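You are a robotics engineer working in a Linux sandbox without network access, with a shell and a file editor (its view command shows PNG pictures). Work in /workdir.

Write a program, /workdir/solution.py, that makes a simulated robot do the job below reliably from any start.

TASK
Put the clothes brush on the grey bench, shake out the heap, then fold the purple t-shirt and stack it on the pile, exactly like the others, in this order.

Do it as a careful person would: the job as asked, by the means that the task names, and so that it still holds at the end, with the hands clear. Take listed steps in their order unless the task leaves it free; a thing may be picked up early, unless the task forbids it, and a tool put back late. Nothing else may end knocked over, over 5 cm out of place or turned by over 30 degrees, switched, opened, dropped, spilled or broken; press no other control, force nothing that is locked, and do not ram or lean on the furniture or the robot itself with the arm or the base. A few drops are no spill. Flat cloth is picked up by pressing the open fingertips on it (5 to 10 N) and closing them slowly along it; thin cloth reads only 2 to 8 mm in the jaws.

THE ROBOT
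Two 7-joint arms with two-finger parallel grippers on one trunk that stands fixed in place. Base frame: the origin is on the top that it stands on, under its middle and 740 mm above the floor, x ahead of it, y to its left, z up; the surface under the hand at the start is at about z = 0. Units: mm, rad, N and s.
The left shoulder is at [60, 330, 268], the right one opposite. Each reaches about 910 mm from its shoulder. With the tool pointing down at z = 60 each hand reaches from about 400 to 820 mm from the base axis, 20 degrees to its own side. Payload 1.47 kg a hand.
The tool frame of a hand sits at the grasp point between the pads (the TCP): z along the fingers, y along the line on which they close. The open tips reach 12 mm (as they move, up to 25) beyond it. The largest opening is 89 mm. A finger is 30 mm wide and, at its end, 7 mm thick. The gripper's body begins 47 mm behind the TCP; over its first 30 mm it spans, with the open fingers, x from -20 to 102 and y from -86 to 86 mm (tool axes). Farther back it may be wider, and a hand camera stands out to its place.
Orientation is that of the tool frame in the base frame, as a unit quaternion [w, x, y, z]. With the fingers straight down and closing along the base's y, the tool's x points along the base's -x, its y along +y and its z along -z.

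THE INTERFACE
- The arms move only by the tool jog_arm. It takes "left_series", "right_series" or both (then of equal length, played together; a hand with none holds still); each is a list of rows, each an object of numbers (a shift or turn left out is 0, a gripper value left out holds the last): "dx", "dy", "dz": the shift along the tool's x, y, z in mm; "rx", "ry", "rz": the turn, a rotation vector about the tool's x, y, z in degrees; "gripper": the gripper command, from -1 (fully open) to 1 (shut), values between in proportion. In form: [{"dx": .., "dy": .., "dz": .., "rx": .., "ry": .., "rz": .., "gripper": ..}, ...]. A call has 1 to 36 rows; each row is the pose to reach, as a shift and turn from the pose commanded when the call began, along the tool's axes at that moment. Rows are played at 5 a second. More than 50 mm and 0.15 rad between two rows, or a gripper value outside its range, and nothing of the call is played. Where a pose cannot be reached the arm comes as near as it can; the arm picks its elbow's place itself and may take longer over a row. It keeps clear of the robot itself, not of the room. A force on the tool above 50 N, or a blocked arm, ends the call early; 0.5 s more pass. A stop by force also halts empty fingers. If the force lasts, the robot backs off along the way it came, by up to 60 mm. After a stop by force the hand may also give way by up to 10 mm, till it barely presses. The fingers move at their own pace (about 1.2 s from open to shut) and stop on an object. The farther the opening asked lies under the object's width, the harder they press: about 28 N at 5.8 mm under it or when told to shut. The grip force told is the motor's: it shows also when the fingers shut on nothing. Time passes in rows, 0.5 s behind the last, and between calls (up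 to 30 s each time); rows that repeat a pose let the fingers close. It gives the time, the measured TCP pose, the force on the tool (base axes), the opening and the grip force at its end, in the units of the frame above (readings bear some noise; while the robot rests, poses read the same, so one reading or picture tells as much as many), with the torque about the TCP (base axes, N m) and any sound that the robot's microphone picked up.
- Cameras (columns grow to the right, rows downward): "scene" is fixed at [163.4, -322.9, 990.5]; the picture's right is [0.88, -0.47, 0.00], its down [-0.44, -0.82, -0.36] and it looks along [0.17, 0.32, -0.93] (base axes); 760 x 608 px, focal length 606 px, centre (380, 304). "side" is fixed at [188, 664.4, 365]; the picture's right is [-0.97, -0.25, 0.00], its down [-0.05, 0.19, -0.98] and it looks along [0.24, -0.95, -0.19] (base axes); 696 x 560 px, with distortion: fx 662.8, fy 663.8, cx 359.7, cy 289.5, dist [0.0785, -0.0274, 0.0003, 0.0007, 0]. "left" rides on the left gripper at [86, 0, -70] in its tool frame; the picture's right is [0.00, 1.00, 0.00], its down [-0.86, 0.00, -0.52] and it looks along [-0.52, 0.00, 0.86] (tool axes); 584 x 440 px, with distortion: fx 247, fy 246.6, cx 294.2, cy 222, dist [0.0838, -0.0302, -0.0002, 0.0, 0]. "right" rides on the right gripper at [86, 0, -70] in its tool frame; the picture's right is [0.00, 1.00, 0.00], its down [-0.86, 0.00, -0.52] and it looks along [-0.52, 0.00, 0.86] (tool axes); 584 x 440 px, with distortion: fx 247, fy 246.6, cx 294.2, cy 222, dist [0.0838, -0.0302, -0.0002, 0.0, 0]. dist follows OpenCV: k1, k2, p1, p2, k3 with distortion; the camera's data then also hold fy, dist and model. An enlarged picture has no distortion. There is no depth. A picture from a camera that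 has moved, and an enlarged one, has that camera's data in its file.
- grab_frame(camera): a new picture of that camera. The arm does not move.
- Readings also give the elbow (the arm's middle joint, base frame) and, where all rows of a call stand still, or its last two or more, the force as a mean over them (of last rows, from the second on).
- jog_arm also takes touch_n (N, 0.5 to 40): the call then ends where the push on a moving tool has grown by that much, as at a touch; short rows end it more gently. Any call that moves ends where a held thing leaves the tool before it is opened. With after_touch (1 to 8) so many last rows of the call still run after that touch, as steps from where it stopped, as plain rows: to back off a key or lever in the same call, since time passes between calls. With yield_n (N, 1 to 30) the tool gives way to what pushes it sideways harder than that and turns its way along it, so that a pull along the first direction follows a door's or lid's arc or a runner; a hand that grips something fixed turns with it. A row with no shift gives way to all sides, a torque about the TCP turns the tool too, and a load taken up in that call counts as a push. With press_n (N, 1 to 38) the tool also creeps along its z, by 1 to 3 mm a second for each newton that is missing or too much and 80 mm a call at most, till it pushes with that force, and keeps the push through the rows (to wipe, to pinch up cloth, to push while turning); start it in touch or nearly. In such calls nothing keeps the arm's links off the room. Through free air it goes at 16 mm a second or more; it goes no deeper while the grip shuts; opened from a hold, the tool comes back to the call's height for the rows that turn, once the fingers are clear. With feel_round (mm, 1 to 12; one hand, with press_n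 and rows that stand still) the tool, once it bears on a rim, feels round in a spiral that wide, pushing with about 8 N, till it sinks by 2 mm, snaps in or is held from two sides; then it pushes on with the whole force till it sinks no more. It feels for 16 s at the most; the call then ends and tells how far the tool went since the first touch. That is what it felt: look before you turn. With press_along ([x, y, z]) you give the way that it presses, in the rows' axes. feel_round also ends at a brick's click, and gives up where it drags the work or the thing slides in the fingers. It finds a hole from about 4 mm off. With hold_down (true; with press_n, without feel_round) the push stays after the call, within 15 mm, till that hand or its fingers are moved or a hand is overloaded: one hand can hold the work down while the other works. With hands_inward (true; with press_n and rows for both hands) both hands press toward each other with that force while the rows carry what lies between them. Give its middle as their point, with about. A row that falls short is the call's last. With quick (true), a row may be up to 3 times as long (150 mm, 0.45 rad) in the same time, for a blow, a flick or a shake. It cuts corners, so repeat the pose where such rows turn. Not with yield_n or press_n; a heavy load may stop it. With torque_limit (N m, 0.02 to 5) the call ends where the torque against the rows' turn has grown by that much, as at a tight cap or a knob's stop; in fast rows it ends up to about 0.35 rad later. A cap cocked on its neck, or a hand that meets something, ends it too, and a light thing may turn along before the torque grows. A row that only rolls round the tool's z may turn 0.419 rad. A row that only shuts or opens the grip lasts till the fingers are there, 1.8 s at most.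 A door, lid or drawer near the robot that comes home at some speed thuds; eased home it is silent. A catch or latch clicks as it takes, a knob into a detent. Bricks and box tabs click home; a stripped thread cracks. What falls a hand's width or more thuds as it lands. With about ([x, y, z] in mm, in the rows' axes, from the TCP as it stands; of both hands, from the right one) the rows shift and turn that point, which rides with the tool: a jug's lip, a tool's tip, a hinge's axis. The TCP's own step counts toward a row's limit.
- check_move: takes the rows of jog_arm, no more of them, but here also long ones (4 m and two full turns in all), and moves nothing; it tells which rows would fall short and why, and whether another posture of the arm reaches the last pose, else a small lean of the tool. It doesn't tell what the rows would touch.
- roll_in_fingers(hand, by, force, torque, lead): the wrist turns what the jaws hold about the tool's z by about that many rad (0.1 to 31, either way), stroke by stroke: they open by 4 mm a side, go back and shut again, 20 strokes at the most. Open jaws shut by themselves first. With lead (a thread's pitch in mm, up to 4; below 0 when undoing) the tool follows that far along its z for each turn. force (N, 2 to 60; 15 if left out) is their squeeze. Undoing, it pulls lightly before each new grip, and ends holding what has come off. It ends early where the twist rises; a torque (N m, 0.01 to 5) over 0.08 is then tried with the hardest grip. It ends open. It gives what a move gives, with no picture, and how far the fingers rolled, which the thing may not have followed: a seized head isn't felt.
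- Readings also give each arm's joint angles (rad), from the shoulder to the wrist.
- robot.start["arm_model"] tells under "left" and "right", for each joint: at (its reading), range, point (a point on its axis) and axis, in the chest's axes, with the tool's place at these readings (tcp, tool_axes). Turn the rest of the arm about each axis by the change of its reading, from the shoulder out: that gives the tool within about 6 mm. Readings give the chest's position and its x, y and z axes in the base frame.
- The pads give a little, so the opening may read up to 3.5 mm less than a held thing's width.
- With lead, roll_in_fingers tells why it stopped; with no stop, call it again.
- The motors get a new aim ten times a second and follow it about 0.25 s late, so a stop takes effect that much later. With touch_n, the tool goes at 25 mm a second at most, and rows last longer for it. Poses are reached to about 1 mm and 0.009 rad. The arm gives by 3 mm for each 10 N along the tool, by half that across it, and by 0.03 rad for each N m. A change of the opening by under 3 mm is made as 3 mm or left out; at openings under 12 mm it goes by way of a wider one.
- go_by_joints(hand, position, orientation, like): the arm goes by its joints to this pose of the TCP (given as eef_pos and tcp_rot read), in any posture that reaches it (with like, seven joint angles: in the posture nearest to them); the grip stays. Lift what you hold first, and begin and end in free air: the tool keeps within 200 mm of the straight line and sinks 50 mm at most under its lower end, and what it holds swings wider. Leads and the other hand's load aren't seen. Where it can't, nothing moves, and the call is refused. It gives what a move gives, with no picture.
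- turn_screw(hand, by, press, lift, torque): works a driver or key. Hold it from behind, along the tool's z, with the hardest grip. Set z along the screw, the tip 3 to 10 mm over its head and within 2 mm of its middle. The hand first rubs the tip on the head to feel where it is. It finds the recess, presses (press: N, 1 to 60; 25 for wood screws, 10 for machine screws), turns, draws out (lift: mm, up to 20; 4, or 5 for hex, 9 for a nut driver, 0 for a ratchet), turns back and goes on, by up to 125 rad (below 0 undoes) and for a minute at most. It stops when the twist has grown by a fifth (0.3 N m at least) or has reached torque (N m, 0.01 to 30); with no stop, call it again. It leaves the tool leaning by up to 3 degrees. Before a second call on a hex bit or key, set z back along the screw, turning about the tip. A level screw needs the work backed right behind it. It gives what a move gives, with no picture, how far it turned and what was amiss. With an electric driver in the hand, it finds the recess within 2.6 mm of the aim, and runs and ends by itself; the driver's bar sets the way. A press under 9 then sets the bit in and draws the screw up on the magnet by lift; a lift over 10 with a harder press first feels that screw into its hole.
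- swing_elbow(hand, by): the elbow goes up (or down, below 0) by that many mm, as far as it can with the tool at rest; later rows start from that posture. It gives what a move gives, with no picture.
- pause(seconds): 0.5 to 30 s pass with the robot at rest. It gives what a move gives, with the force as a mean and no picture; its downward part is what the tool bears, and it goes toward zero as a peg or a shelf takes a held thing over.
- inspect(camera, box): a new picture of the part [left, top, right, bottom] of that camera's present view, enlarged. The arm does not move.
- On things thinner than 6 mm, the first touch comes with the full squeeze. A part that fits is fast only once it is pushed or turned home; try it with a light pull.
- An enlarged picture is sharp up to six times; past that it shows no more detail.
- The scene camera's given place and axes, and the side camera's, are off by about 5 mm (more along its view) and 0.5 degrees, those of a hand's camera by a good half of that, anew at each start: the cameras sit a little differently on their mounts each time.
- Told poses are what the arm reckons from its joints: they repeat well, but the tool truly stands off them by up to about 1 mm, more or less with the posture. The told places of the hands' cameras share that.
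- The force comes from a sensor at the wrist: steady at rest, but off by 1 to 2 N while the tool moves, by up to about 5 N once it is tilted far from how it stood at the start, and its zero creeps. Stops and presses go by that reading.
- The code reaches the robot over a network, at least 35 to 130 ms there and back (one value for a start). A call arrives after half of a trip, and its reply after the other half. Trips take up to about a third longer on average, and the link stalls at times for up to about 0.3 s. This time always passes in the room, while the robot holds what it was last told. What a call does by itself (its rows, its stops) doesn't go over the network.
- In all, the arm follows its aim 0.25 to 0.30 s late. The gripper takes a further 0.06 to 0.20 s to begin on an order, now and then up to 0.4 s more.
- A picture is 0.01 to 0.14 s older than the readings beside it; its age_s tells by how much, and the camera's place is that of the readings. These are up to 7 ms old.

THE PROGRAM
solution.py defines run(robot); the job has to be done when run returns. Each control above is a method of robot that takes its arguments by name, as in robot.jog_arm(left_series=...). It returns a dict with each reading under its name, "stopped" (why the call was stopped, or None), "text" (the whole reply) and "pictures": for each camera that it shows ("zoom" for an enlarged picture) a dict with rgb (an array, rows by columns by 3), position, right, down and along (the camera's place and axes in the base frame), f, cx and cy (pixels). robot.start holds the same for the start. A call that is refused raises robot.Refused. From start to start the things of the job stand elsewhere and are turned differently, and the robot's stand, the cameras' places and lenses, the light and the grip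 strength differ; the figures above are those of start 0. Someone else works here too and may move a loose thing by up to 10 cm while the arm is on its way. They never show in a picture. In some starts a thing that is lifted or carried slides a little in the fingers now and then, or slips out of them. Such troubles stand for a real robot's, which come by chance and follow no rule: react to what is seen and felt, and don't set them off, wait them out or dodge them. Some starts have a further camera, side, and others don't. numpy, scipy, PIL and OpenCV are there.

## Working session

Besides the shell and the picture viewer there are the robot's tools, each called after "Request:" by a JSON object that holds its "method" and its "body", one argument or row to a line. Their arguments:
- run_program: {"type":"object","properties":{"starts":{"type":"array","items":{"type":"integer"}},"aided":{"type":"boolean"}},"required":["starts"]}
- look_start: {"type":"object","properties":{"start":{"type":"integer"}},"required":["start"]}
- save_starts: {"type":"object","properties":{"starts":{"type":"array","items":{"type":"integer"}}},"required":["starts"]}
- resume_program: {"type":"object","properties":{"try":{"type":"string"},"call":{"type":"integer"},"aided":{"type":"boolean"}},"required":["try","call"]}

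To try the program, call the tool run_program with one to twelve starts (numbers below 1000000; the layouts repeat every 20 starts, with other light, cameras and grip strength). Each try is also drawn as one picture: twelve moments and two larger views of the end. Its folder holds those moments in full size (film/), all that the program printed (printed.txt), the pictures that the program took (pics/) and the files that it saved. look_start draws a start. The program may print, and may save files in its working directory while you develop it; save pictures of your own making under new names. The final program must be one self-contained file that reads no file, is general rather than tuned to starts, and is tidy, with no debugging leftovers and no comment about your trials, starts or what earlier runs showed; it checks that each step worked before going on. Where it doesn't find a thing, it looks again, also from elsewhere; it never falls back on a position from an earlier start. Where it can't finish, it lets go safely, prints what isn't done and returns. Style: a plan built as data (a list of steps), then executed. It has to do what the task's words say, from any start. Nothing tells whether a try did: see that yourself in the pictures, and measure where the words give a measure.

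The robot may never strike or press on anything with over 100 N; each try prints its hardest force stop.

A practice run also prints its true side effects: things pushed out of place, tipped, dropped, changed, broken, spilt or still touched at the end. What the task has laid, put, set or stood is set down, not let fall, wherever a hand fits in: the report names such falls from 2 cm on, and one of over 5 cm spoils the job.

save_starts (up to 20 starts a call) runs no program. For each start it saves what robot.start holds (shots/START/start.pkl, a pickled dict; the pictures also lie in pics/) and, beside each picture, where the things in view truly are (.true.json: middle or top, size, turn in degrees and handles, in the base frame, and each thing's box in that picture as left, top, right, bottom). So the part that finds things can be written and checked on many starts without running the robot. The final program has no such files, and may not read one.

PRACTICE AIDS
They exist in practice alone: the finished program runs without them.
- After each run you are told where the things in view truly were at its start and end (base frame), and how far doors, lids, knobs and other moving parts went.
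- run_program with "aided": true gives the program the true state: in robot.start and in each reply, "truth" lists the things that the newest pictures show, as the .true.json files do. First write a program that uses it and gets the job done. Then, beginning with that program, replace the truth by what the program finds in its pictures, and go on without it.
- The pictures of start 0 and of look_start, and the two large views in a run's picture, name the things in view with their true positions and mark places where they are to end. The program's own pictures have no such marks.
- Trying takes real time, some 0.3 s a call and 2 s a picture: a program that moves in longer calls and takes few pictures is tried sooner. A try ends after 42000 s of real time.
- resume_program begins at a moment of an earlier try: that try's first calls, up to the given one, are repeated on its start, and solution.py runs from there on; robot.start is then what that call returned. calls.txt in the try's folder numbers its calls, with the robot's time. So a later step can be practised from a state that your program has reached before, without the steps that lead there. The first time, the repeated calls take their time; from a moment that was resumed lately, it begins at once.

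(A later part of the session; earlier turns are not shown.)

View /tmp/a.png

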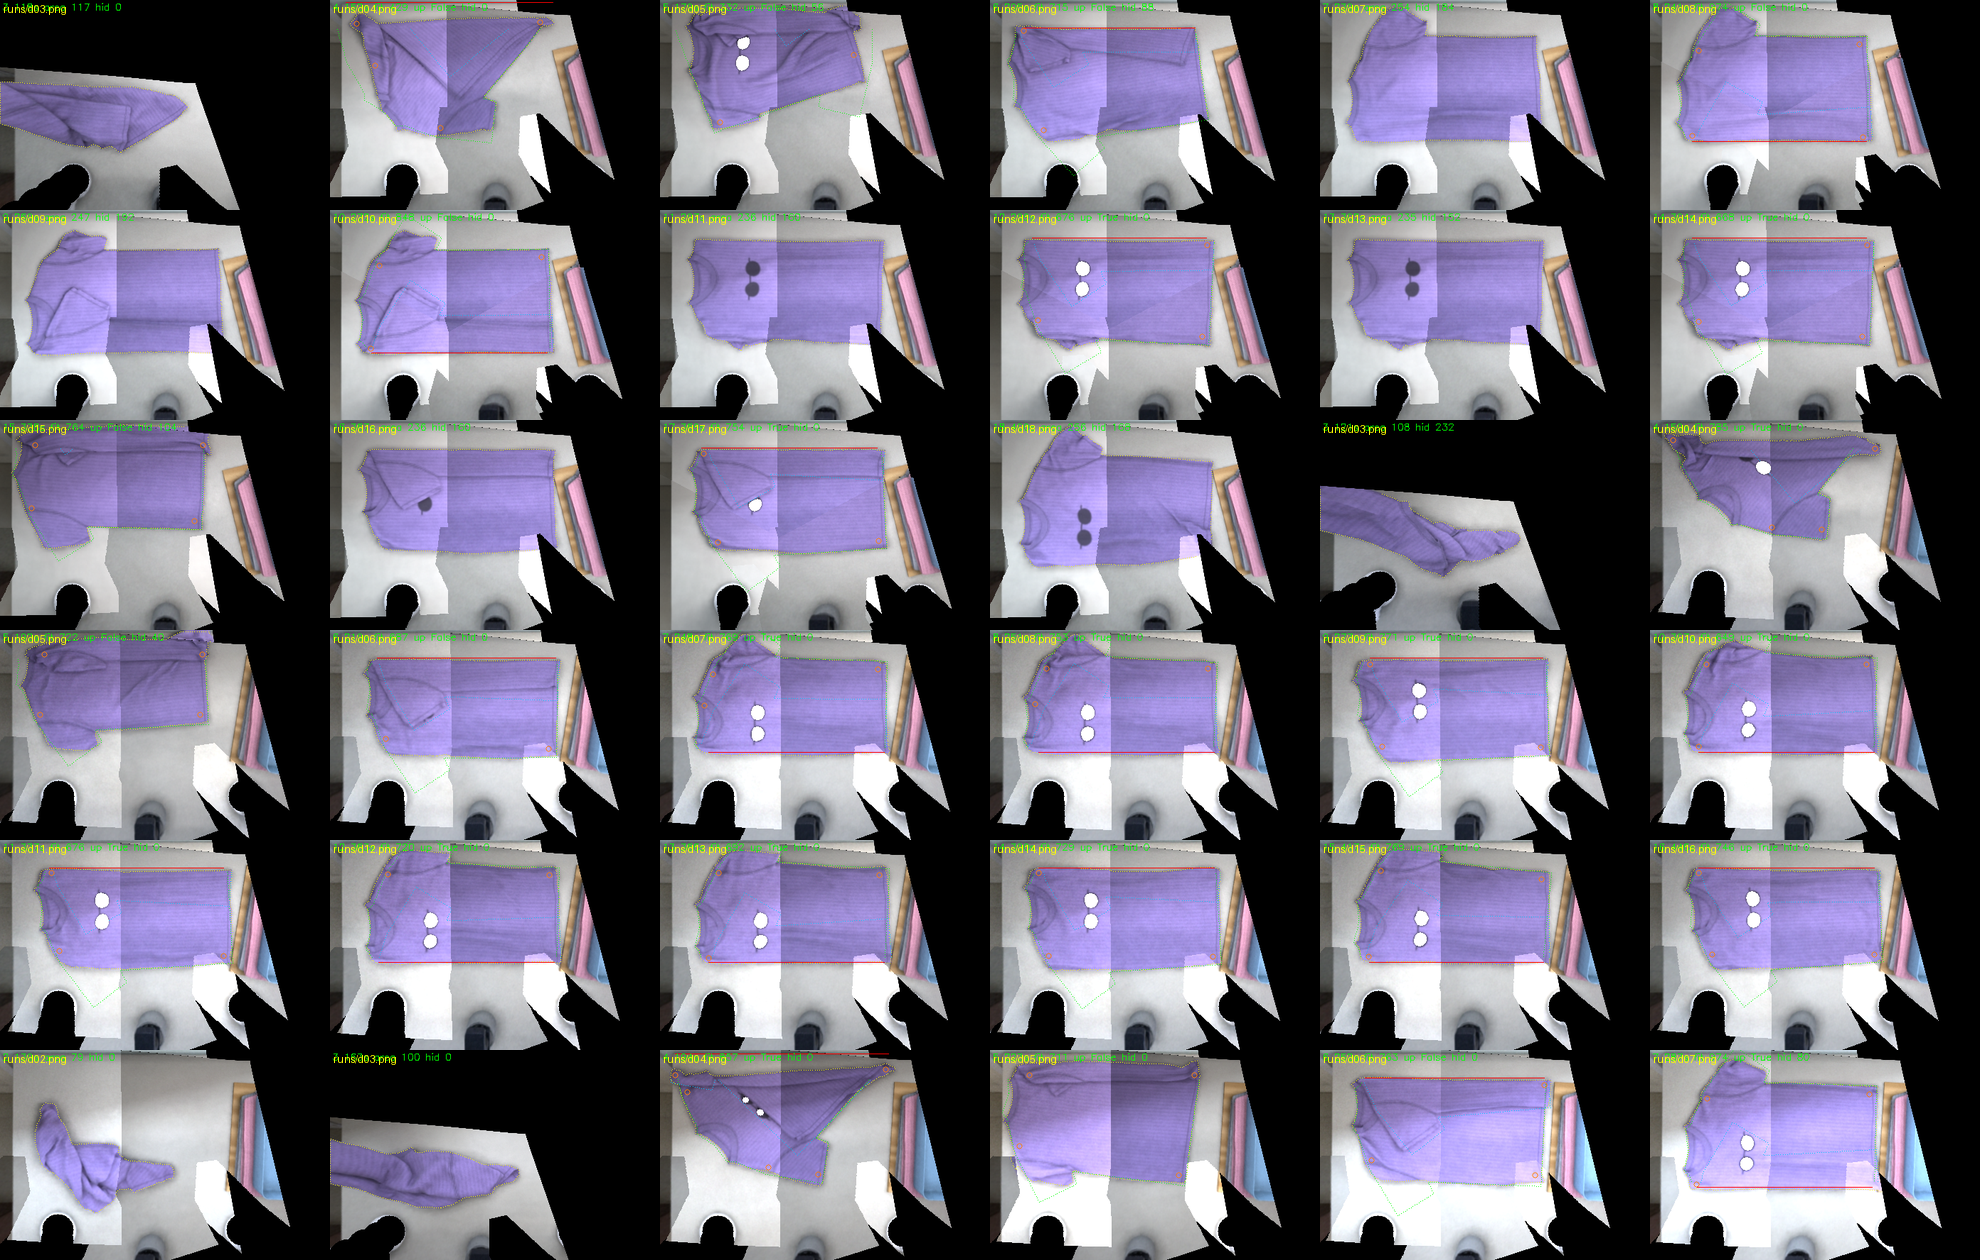

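View /tmp/b.png

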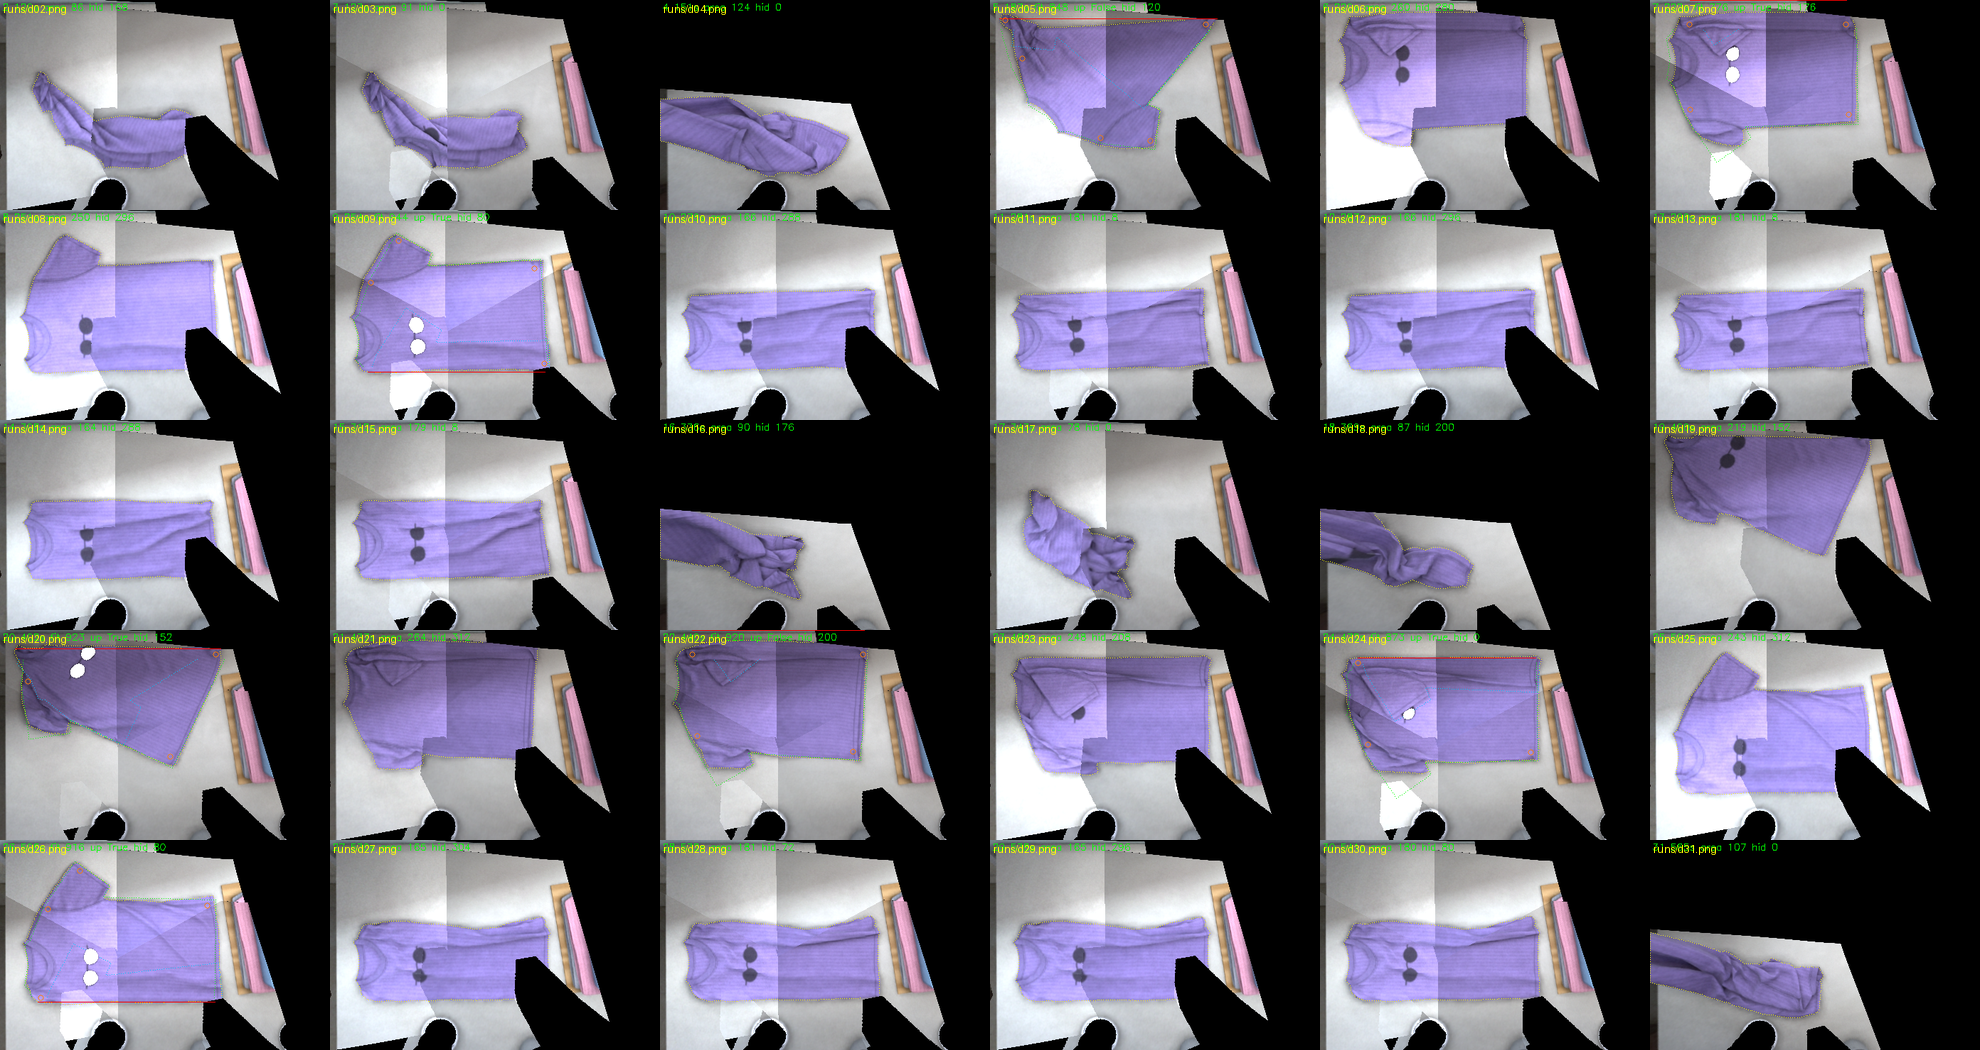

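```bash
cd /workdir; wc -l dev/*.py sim/*.py
```

```text
   100 dev/dbg.py
    18 dev/e1.py
    55 dev/e2.py
    51 dev/e3.py
   131 dev/e4.py
    47 dev/e5.py
    26 dev/e6.py
    25 dev/geo.py
    23 dev/kin.py
    66 dev/lib0.py
    12 dev/load.py
    13 dev/mont.py
   292 dev/p1.py
   178 dev/p2.py
   237 dev/p3.py
   543 dev/p4.py
   184 sim/cloth.py
     3 sim/film.py
     3 sim/film3.py
   135 sim/jit.py
    47 sim/lab.py
   214 sim/mock.py
     9 sim/x1.py
    14 sim/x2.py
    25 sim/x3.py
    12 sim/x4.py
    20 sim/x5.py
  2483 total
```

```bash
cd /workdir; cat dev/p1.py
```

```text
"""Put the clothes brush on the bench, shake out the purple t-shirt, fold it and stack it on the pile.

All lengths are mm and all angles degrees, in the robot's base frame.
"""
import itertools
import math
from dataclasses import dataclass

import cv2
import numpy as np
from scipy.spatial import cKDTree
from scipy.spatial.transform import Rotation, Slerp


class Trouble(Exception):
    """A step did not work."""


# ---------------------------------------------------------------- plane geometry

def direction(angle):
    return np.array([math.cos(math.radians(angle)), math.sin(math.radians(angle))])


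def bearing(vector):
    vector = np.asarray(vector)
    return np.degrees(np.arctan2(vector[..., 1], vector[..., 0]))


def length(vector):
    return np.linalg.norm(vector, axis=-1)


def wrap(angle, about=0.0, period=360.0):
    return about + (angle - about + period / 2) % period - period / 2


def turned(points, angle):
    c, s = direction(angle)
    return np.asarray(points) @ np.array([[c, s], [-s, c]])


@dataclass
class Box:
    """A rectangle seen from above; size[0] is measured along its angle."""
    middle: np.ndarray
    size: tuple
    angle: float

    def at(self, along, across=0.0):
        return self.middle + turned([along, across], self.angle)

    def local(self, points):
        return turned(np.asarray(points) - self.middle, -self.angle)

    def corners(self):
        return np.array([self.at(a * self.size[0] / 2, b * self.size[1] / 2)
                         for a, b in ((1, 1), (1, -1), (-1, -1), (-1, 1))])

    def distance(self, points):
        """How far points lie outside the rectangle; below zero inside it."""
        beyond = np.abs(self.local(points)) - np.array(self.size) / 2
        return length(np.maximum(beyond, 0)) + np.minimum(beyond.max(axis=-1), 0)


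# ---------------------------------------------------------------- the arms and the room
# A pose is [x, y, z, heading, lean, tilt, opening] of the point between the fingertips. The heading is
# the side on which the hand camera stands, so the jaws close across it. The lean tips the fingers
# away from the shoulder, which lengthens the reach and draws the camera back from the wall. The tilt
# tips them toward the heading, which draws the camera back from the other hand.

HANDS = ("left", "right")
SIDE = {"left": 1, "right": -1}
SHOULDER = {hand: np.array([60.0, 330.0 * SIDE[hand], 268.0]) for hand in HANDS}
TIP = 22.0                      # fingertips beyond the TCP
WIDE_OPEN = 89.0
WRIST_BACK, WRIST_IN, WRIST_REACH = 269.0, 76.0, 632.0
ROLL_RANGE = 140.0              # heading to either side of the arm's own direction
HULL = np.array([               # balls around the hand: tool x, y, z from the fingertips, and radius
    [0, 0, -20, 18], [0, 58, -85, 30], [0, -58, -85, 30], [86, 0, -92, 27], [0, 0, -160, 52], [0, 0, -285, 62]])
FINGERS_DOWN = Rotation.from_euler("x", 180, degrees=True)
BENCH_SIZE = (780.0, 1380.0)
SHELF_DEPTH, SHELF_HEIGHT = 315.0, 690.0
FAST, STEADY, SLOW = 110.0, 48.0, 25.0      # mm a row
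JAW_STEP = 11.0                             # mm of opening a row


def outward(hand, position):
    return bearing(np.asarray(position)[..., :2] - SHOULDER[hand][:2])


def orientation(hand, poses):
    out = outward(hand, poses)
    angles = np.stack([out, -poses[..., 4], poses[..., 3] - out], axis=-1)
    return Rotation.from_euler("ZYZ", angles, degrees=True) * FINGERS_DOWN * Rotation.from_rotvec(poses[..., 5:6] * [0, 1, 0], degrees=True)


def heading_along(hand, position, axis):
    """Of the two headings along an axis, the one that rolls the wrist less."""
    return float(wrap(axis, outward(hand, position) + 10, 180))


@dataclass
class Room:
    """The edges of the bench. Walls stand behind it and to its right, and a shelf hangs over it."""
    near: float
    back: float
    right: float
    left: float

    def margin(self, hand, poses):
        """The least of what is left of the arm's reach and of the hand's distance from the room."""
        turns = orientation(hand, poses)
        arm = turns.inv().apply(poses[:, :3] - SHOULDER[hand])
        stretch = np.hypot(length(arm[:, :2]) - WRIST_IN, arm[:, 2] - WRIST_BACK)
        x, y, z = (poses[:, :3, None] + turns.as_matrix() @ HULL[:, :3].T).transpose(1, 0, 2)
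        shelf = np.maximum(self.back - SHELF_DEPTH - x, SHELF_HEIGHT - z)
        clear = np.minimum.reduce([self.back - 8 - x, y - self.right - 8, shelf]) - HULL[:, 3]
        return np.minimum(WRIST_REACH - stretch, clear.min(axis=1))

    def lean(self, hand, poses):
        """For each pose the least lean that fits, its own at least, and the margin there."""
        poses = np.atleast_2d(np.asarray(poses, float))
        leans = np.arange(0.0, 91.0, 2.0)
        trial = np.repeat(poses, len(leans), axis=0)
        trial[:, 4] = np.maximum(trial[:, 4], np.tile(leans, len(poses)))
        margin = self.margin(hand, trial).reshape(len(poses), -1)
        best = np.argmax(np.minimum(margin, 0), axis=1)
        return np.maximum(poses[:, 4], leans[best]), margin[np.arange(len(poses)), best]

    def strain(self, hand, place, heading, z=5.0):
        """How awkward it is to set both fingertips down at a place; infinite where they can't be."""
        lean, margin = (value[0] for value in self.lean(hand, [*place, z, heading, 0, 0]))
        roll = wrap(heading - outward(hand, place))
        slant = abs(lean * math.sin(math.radians(roll)))
        crowded = (length(place - SHOULDER[hand][:2]) < 180 or length(place) < 130
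                   or min(length(place - SHOULDER[other][:2]) for other in HANDS) < 160)
        if margin < 0 or crowded or lean > 44 or slant > 9 or abs(roll) > ROLL_RANGE:
            return math.inf
        return lean + 2 * slant


def changed(values, names, change):
    """A copy of a vector with the named entries of a waypoint put in."""
    values = values.copy()
    for name, index in names.items():
        if name in change:
            values[index] = change[name]
    return values


class Arms:
    """Moves the hands through waypoints. A waypoint is a dict of the values that change."""
    POSE = {"place": slice(0, 2), "z": 2, "heading": 3, "lean": 4, "tilt": 5, "opening": 6}
    BAR = {"place": slice(0, 2), "z": slice(2, 4), "angle": 4, "width": 5, "opening": 6}

    def __init__(self, robot):
        self.robot = robot
        self.now = robot.start
        self.room = None
        self.opening = dict.fromkeys(HANDS, WIDE_OPEN)
        self.tilt = dict.fromkeys(HANDS, 0.0)
        self.holding = set()

    def tcp(self, hand):
        w, x, y, z = self.now[hand + "_tcp_rot"]
        return np.array(self.now[hand + "_eef_pos"], float), Rotation.from_quat([x, y, z, w])

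    def gap(self, hand):
        return self.now[hand + "_finger_gap"]

    def pose(self, hand):
        position, turn = self.tcp(hand)
        tip = position + turn.apply([0, 0, TIP])
        turn = turn * Rotation.from_euler("y", -self.tilt[hand], degrees=True)
        fingers, out = turn.apply([0, 0, 1]), outward(hand, tip)
        lean = math.degrees(math.atan2(fingers[:2] @ direction(out), -fingers[2]))
        upright = Rotation.from_euler("YZ", [lean, -out], degrees=True) * turn
        return np.array([*tip, out + bearing(upright.apply([1, 0, 0])), lean, self.tilt[hand], self.opening[hand]])

    def bar(self):
        """Both hands as the ends of a bar: middle, both heights, angle from right to left, width, opening."""
        left, right = self.pose("left"), self.pose("right")
        span = left[:3] - right[:3]
        return np.array([*(left[:2] + right[:2]) / 2, left[2], right[2], wrap(bearing(span), 90), length(span), left[6]])

    def unwind(self, hand, pose):
        """Go to a pose with the elbow up and the wrist in the middle of its range."""
        pose = np.array(pose, float)
        turn = orientation(hand, pose)
        self.now = self.robot.go_by_joints(
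            hand=hand, position=(pose[:3] - turn.apply([0, 0, TIP])).tolist(),
            orientation=np.roll(turn.as_quat(), 1).tolist(), like=[0, -0.2, 0, 1.9, 0, 1.4, 0])

    def move(self, paths, speed=FAST, **options):
        """Play a list of waypoints for each hand named in paths."""
        here = {hand: self.pose(hand) for hand in paths}
        legs = []
        for step in itertools.zip_longest(*paths.values(), fillvalue={}):
            goal = {hand: changed(here[hand], self.POSE, {"lean": 0, **change}) for hand, change in zip(paths, step)}
            for hand, pose in goal.items():
                pose[3] = wrap(pose[3], outward(hand, pose))
            legs.append(({hand: np.linspace(here[hand], goal[hand], 24) for hand in paths},
                         min(change.get("speed", speed) for change in step)))
            here = goal
        return self.play(legs, **options)

    def carry(self, path, speed=STEADY, **options):
        """Play waypoints of the bar between the hands; the hands turn with it."""
        first = here = self.bar()
        start = {hand: self.pose(hand) for hand in HANDS}
        legs = []
        for change in path:
            goal = changed(here, self.BAR, change)
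            bars = np.linspace(here, goal, 24)
            level = np.sqrt(np.maximum(bars[:, 5] ** 2 - (bars[:, 2] - bars[:, 3]) ** 2, 1))
            half = np.array([direction(angle) for angle in bars[:, 4]]) * level[:, None] / 2
            leg = {}
            for index, hand in enumerate(HANDS):
                place = bars[:, :2] + SIDE[hand] * half
                out = outward(hand, place)
                heading = np.clip(start[hand][3] + bars[:, 4] - first[4], out - ROLL_RANGE, out + ROLL_RANGE)
                lean = np.linspace(0 if legs else start[hand][4], 0, len(bars))
                leg[hand] = np.column_stack([place, bars[:, 2 + index], heading, lean, np.full(len(bars), self.tilt[hand]), bars[:, 6]])
            legs.append((leg, change.get("speed", speed)))
            here = goal
        return self.play(legs, **options)

    def rows(self, legs):
        """Cut legs, each a dense run of poses with a speed, into rows of TCP position, turn and opening."""
        last = {hand: (*self.tcp(hand), self.opening[hand]) for hand in legs[0][0]}
        rows = []
        for leg, speed in legs:
            tracks, cost = {}, 1e-4
            for hand, poses in leg.items():
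                poses = poses.copy()
                poses[:, 4] = self.room.lean(hand, poses)[0]
                turns = Rotation.concatenate([last[hand][1], orientation(hand, poses[1:])])
                positions = np.vstack([last[hand][0], poses[1:, :3] - turns[1:].apply([0, 0, TIP])])
                swing = (turns[:-1].inv() * turns[1:]).magnitude() / (0.3 if speed > STEADY else 0.135)
                cost = np.maximum(cost, np.maximum(length(np.diff(positions, axis=0)) / speed, swing))
                tracks[hand] = positions, turns, last[hand][2], poses[-1, 6]
            spent = np.concatenate([[0], np.cumsum(cost)])
            count = math.ceil(max(spent[-1], *(abs(goal - start) / JAW_STEP - 0.5 for *_, start, goal in tracks.values())))
            for number, mark in enumerate(np.linspace(0, spent[-1], count + 1)[1:], 1):
                for hand, (positions, turns, start, goal) in tracks.items():
                    done = JAW_STEP * (number + 0.5) >= abs(goal - start)
                    last[hand] = (np.array([np.interp(mark, spent, axis) for axis in positions.T]), Slerp(spent, turns)(mark),
                                  goal if done else start + math.copysign(JAW_STEP * (number + 0.2), goal - start))
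                rows.append(dict(last))
        return rows

    def send(self, rows, options):
        series = {}
        for hand in rows[0]:
            origin, turn = self.tcp(hand)
            series[hand + "_series"] = [
                dict(zip(("dx", "dy", "dz", "rx", "ry", "rz", "gripper"),
                         map(float, [*turn.inv().apply(position - origin), *(turn.inv() * goal).as_rotvec(degrees=True),
                                     1 - 2 * opening / WIDE_OPEN])))
                for position, goal, opening in (row[hand] for row in rows)]
        self.now = self.robot.jog_arm(**series, **options)

    def play(self, legs, **options):
        """Run the legs and check the outcome. Returns whether a wanted touch ended them early."""
        rows = self.rows(legs)
        if max(speed for _, speed in legs) > STEADY:
            options["quick"] = True
        goal = rows[-1]
        for hand, (_, _, opening) in goal.items():
            self.opening[hand], self.tilt[hand] = opening, legs[-1][0][hand][-1, 5]
            if opening > 0:
                self.holding.discard(hand)
        restarts = 3
        while rows:
            batch, rows = rows[:36], rows[36:]
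            self.send(batch, options)
            if any(self.gap(hand) < 0.8 for hand in self.holding):
                raise Trouble("what was held slipped out of the fingers")
            why = self.now["stopped"]
            if why and "left the tool" in why and restarts:
                restarts -= 1
                if "press_n" not in options:
                    away = [sum(length(row[hand][0] - self.tcp(hand)[0]) for hand in row) for row in batch]
                    rows = batch[int(np.argmin(away)):] + rows
            elif why and "touch_n" in options:
                return True
            elif why:
                raise Trouble(f"the arm was stopped: {why}")
        if "press_n" not in options and any(length(goal[hand][0] - self.tcp(hand)[0]) > 20 for hand in goal):
            raise Trouble("a hand did not get to its place")
        return False
```

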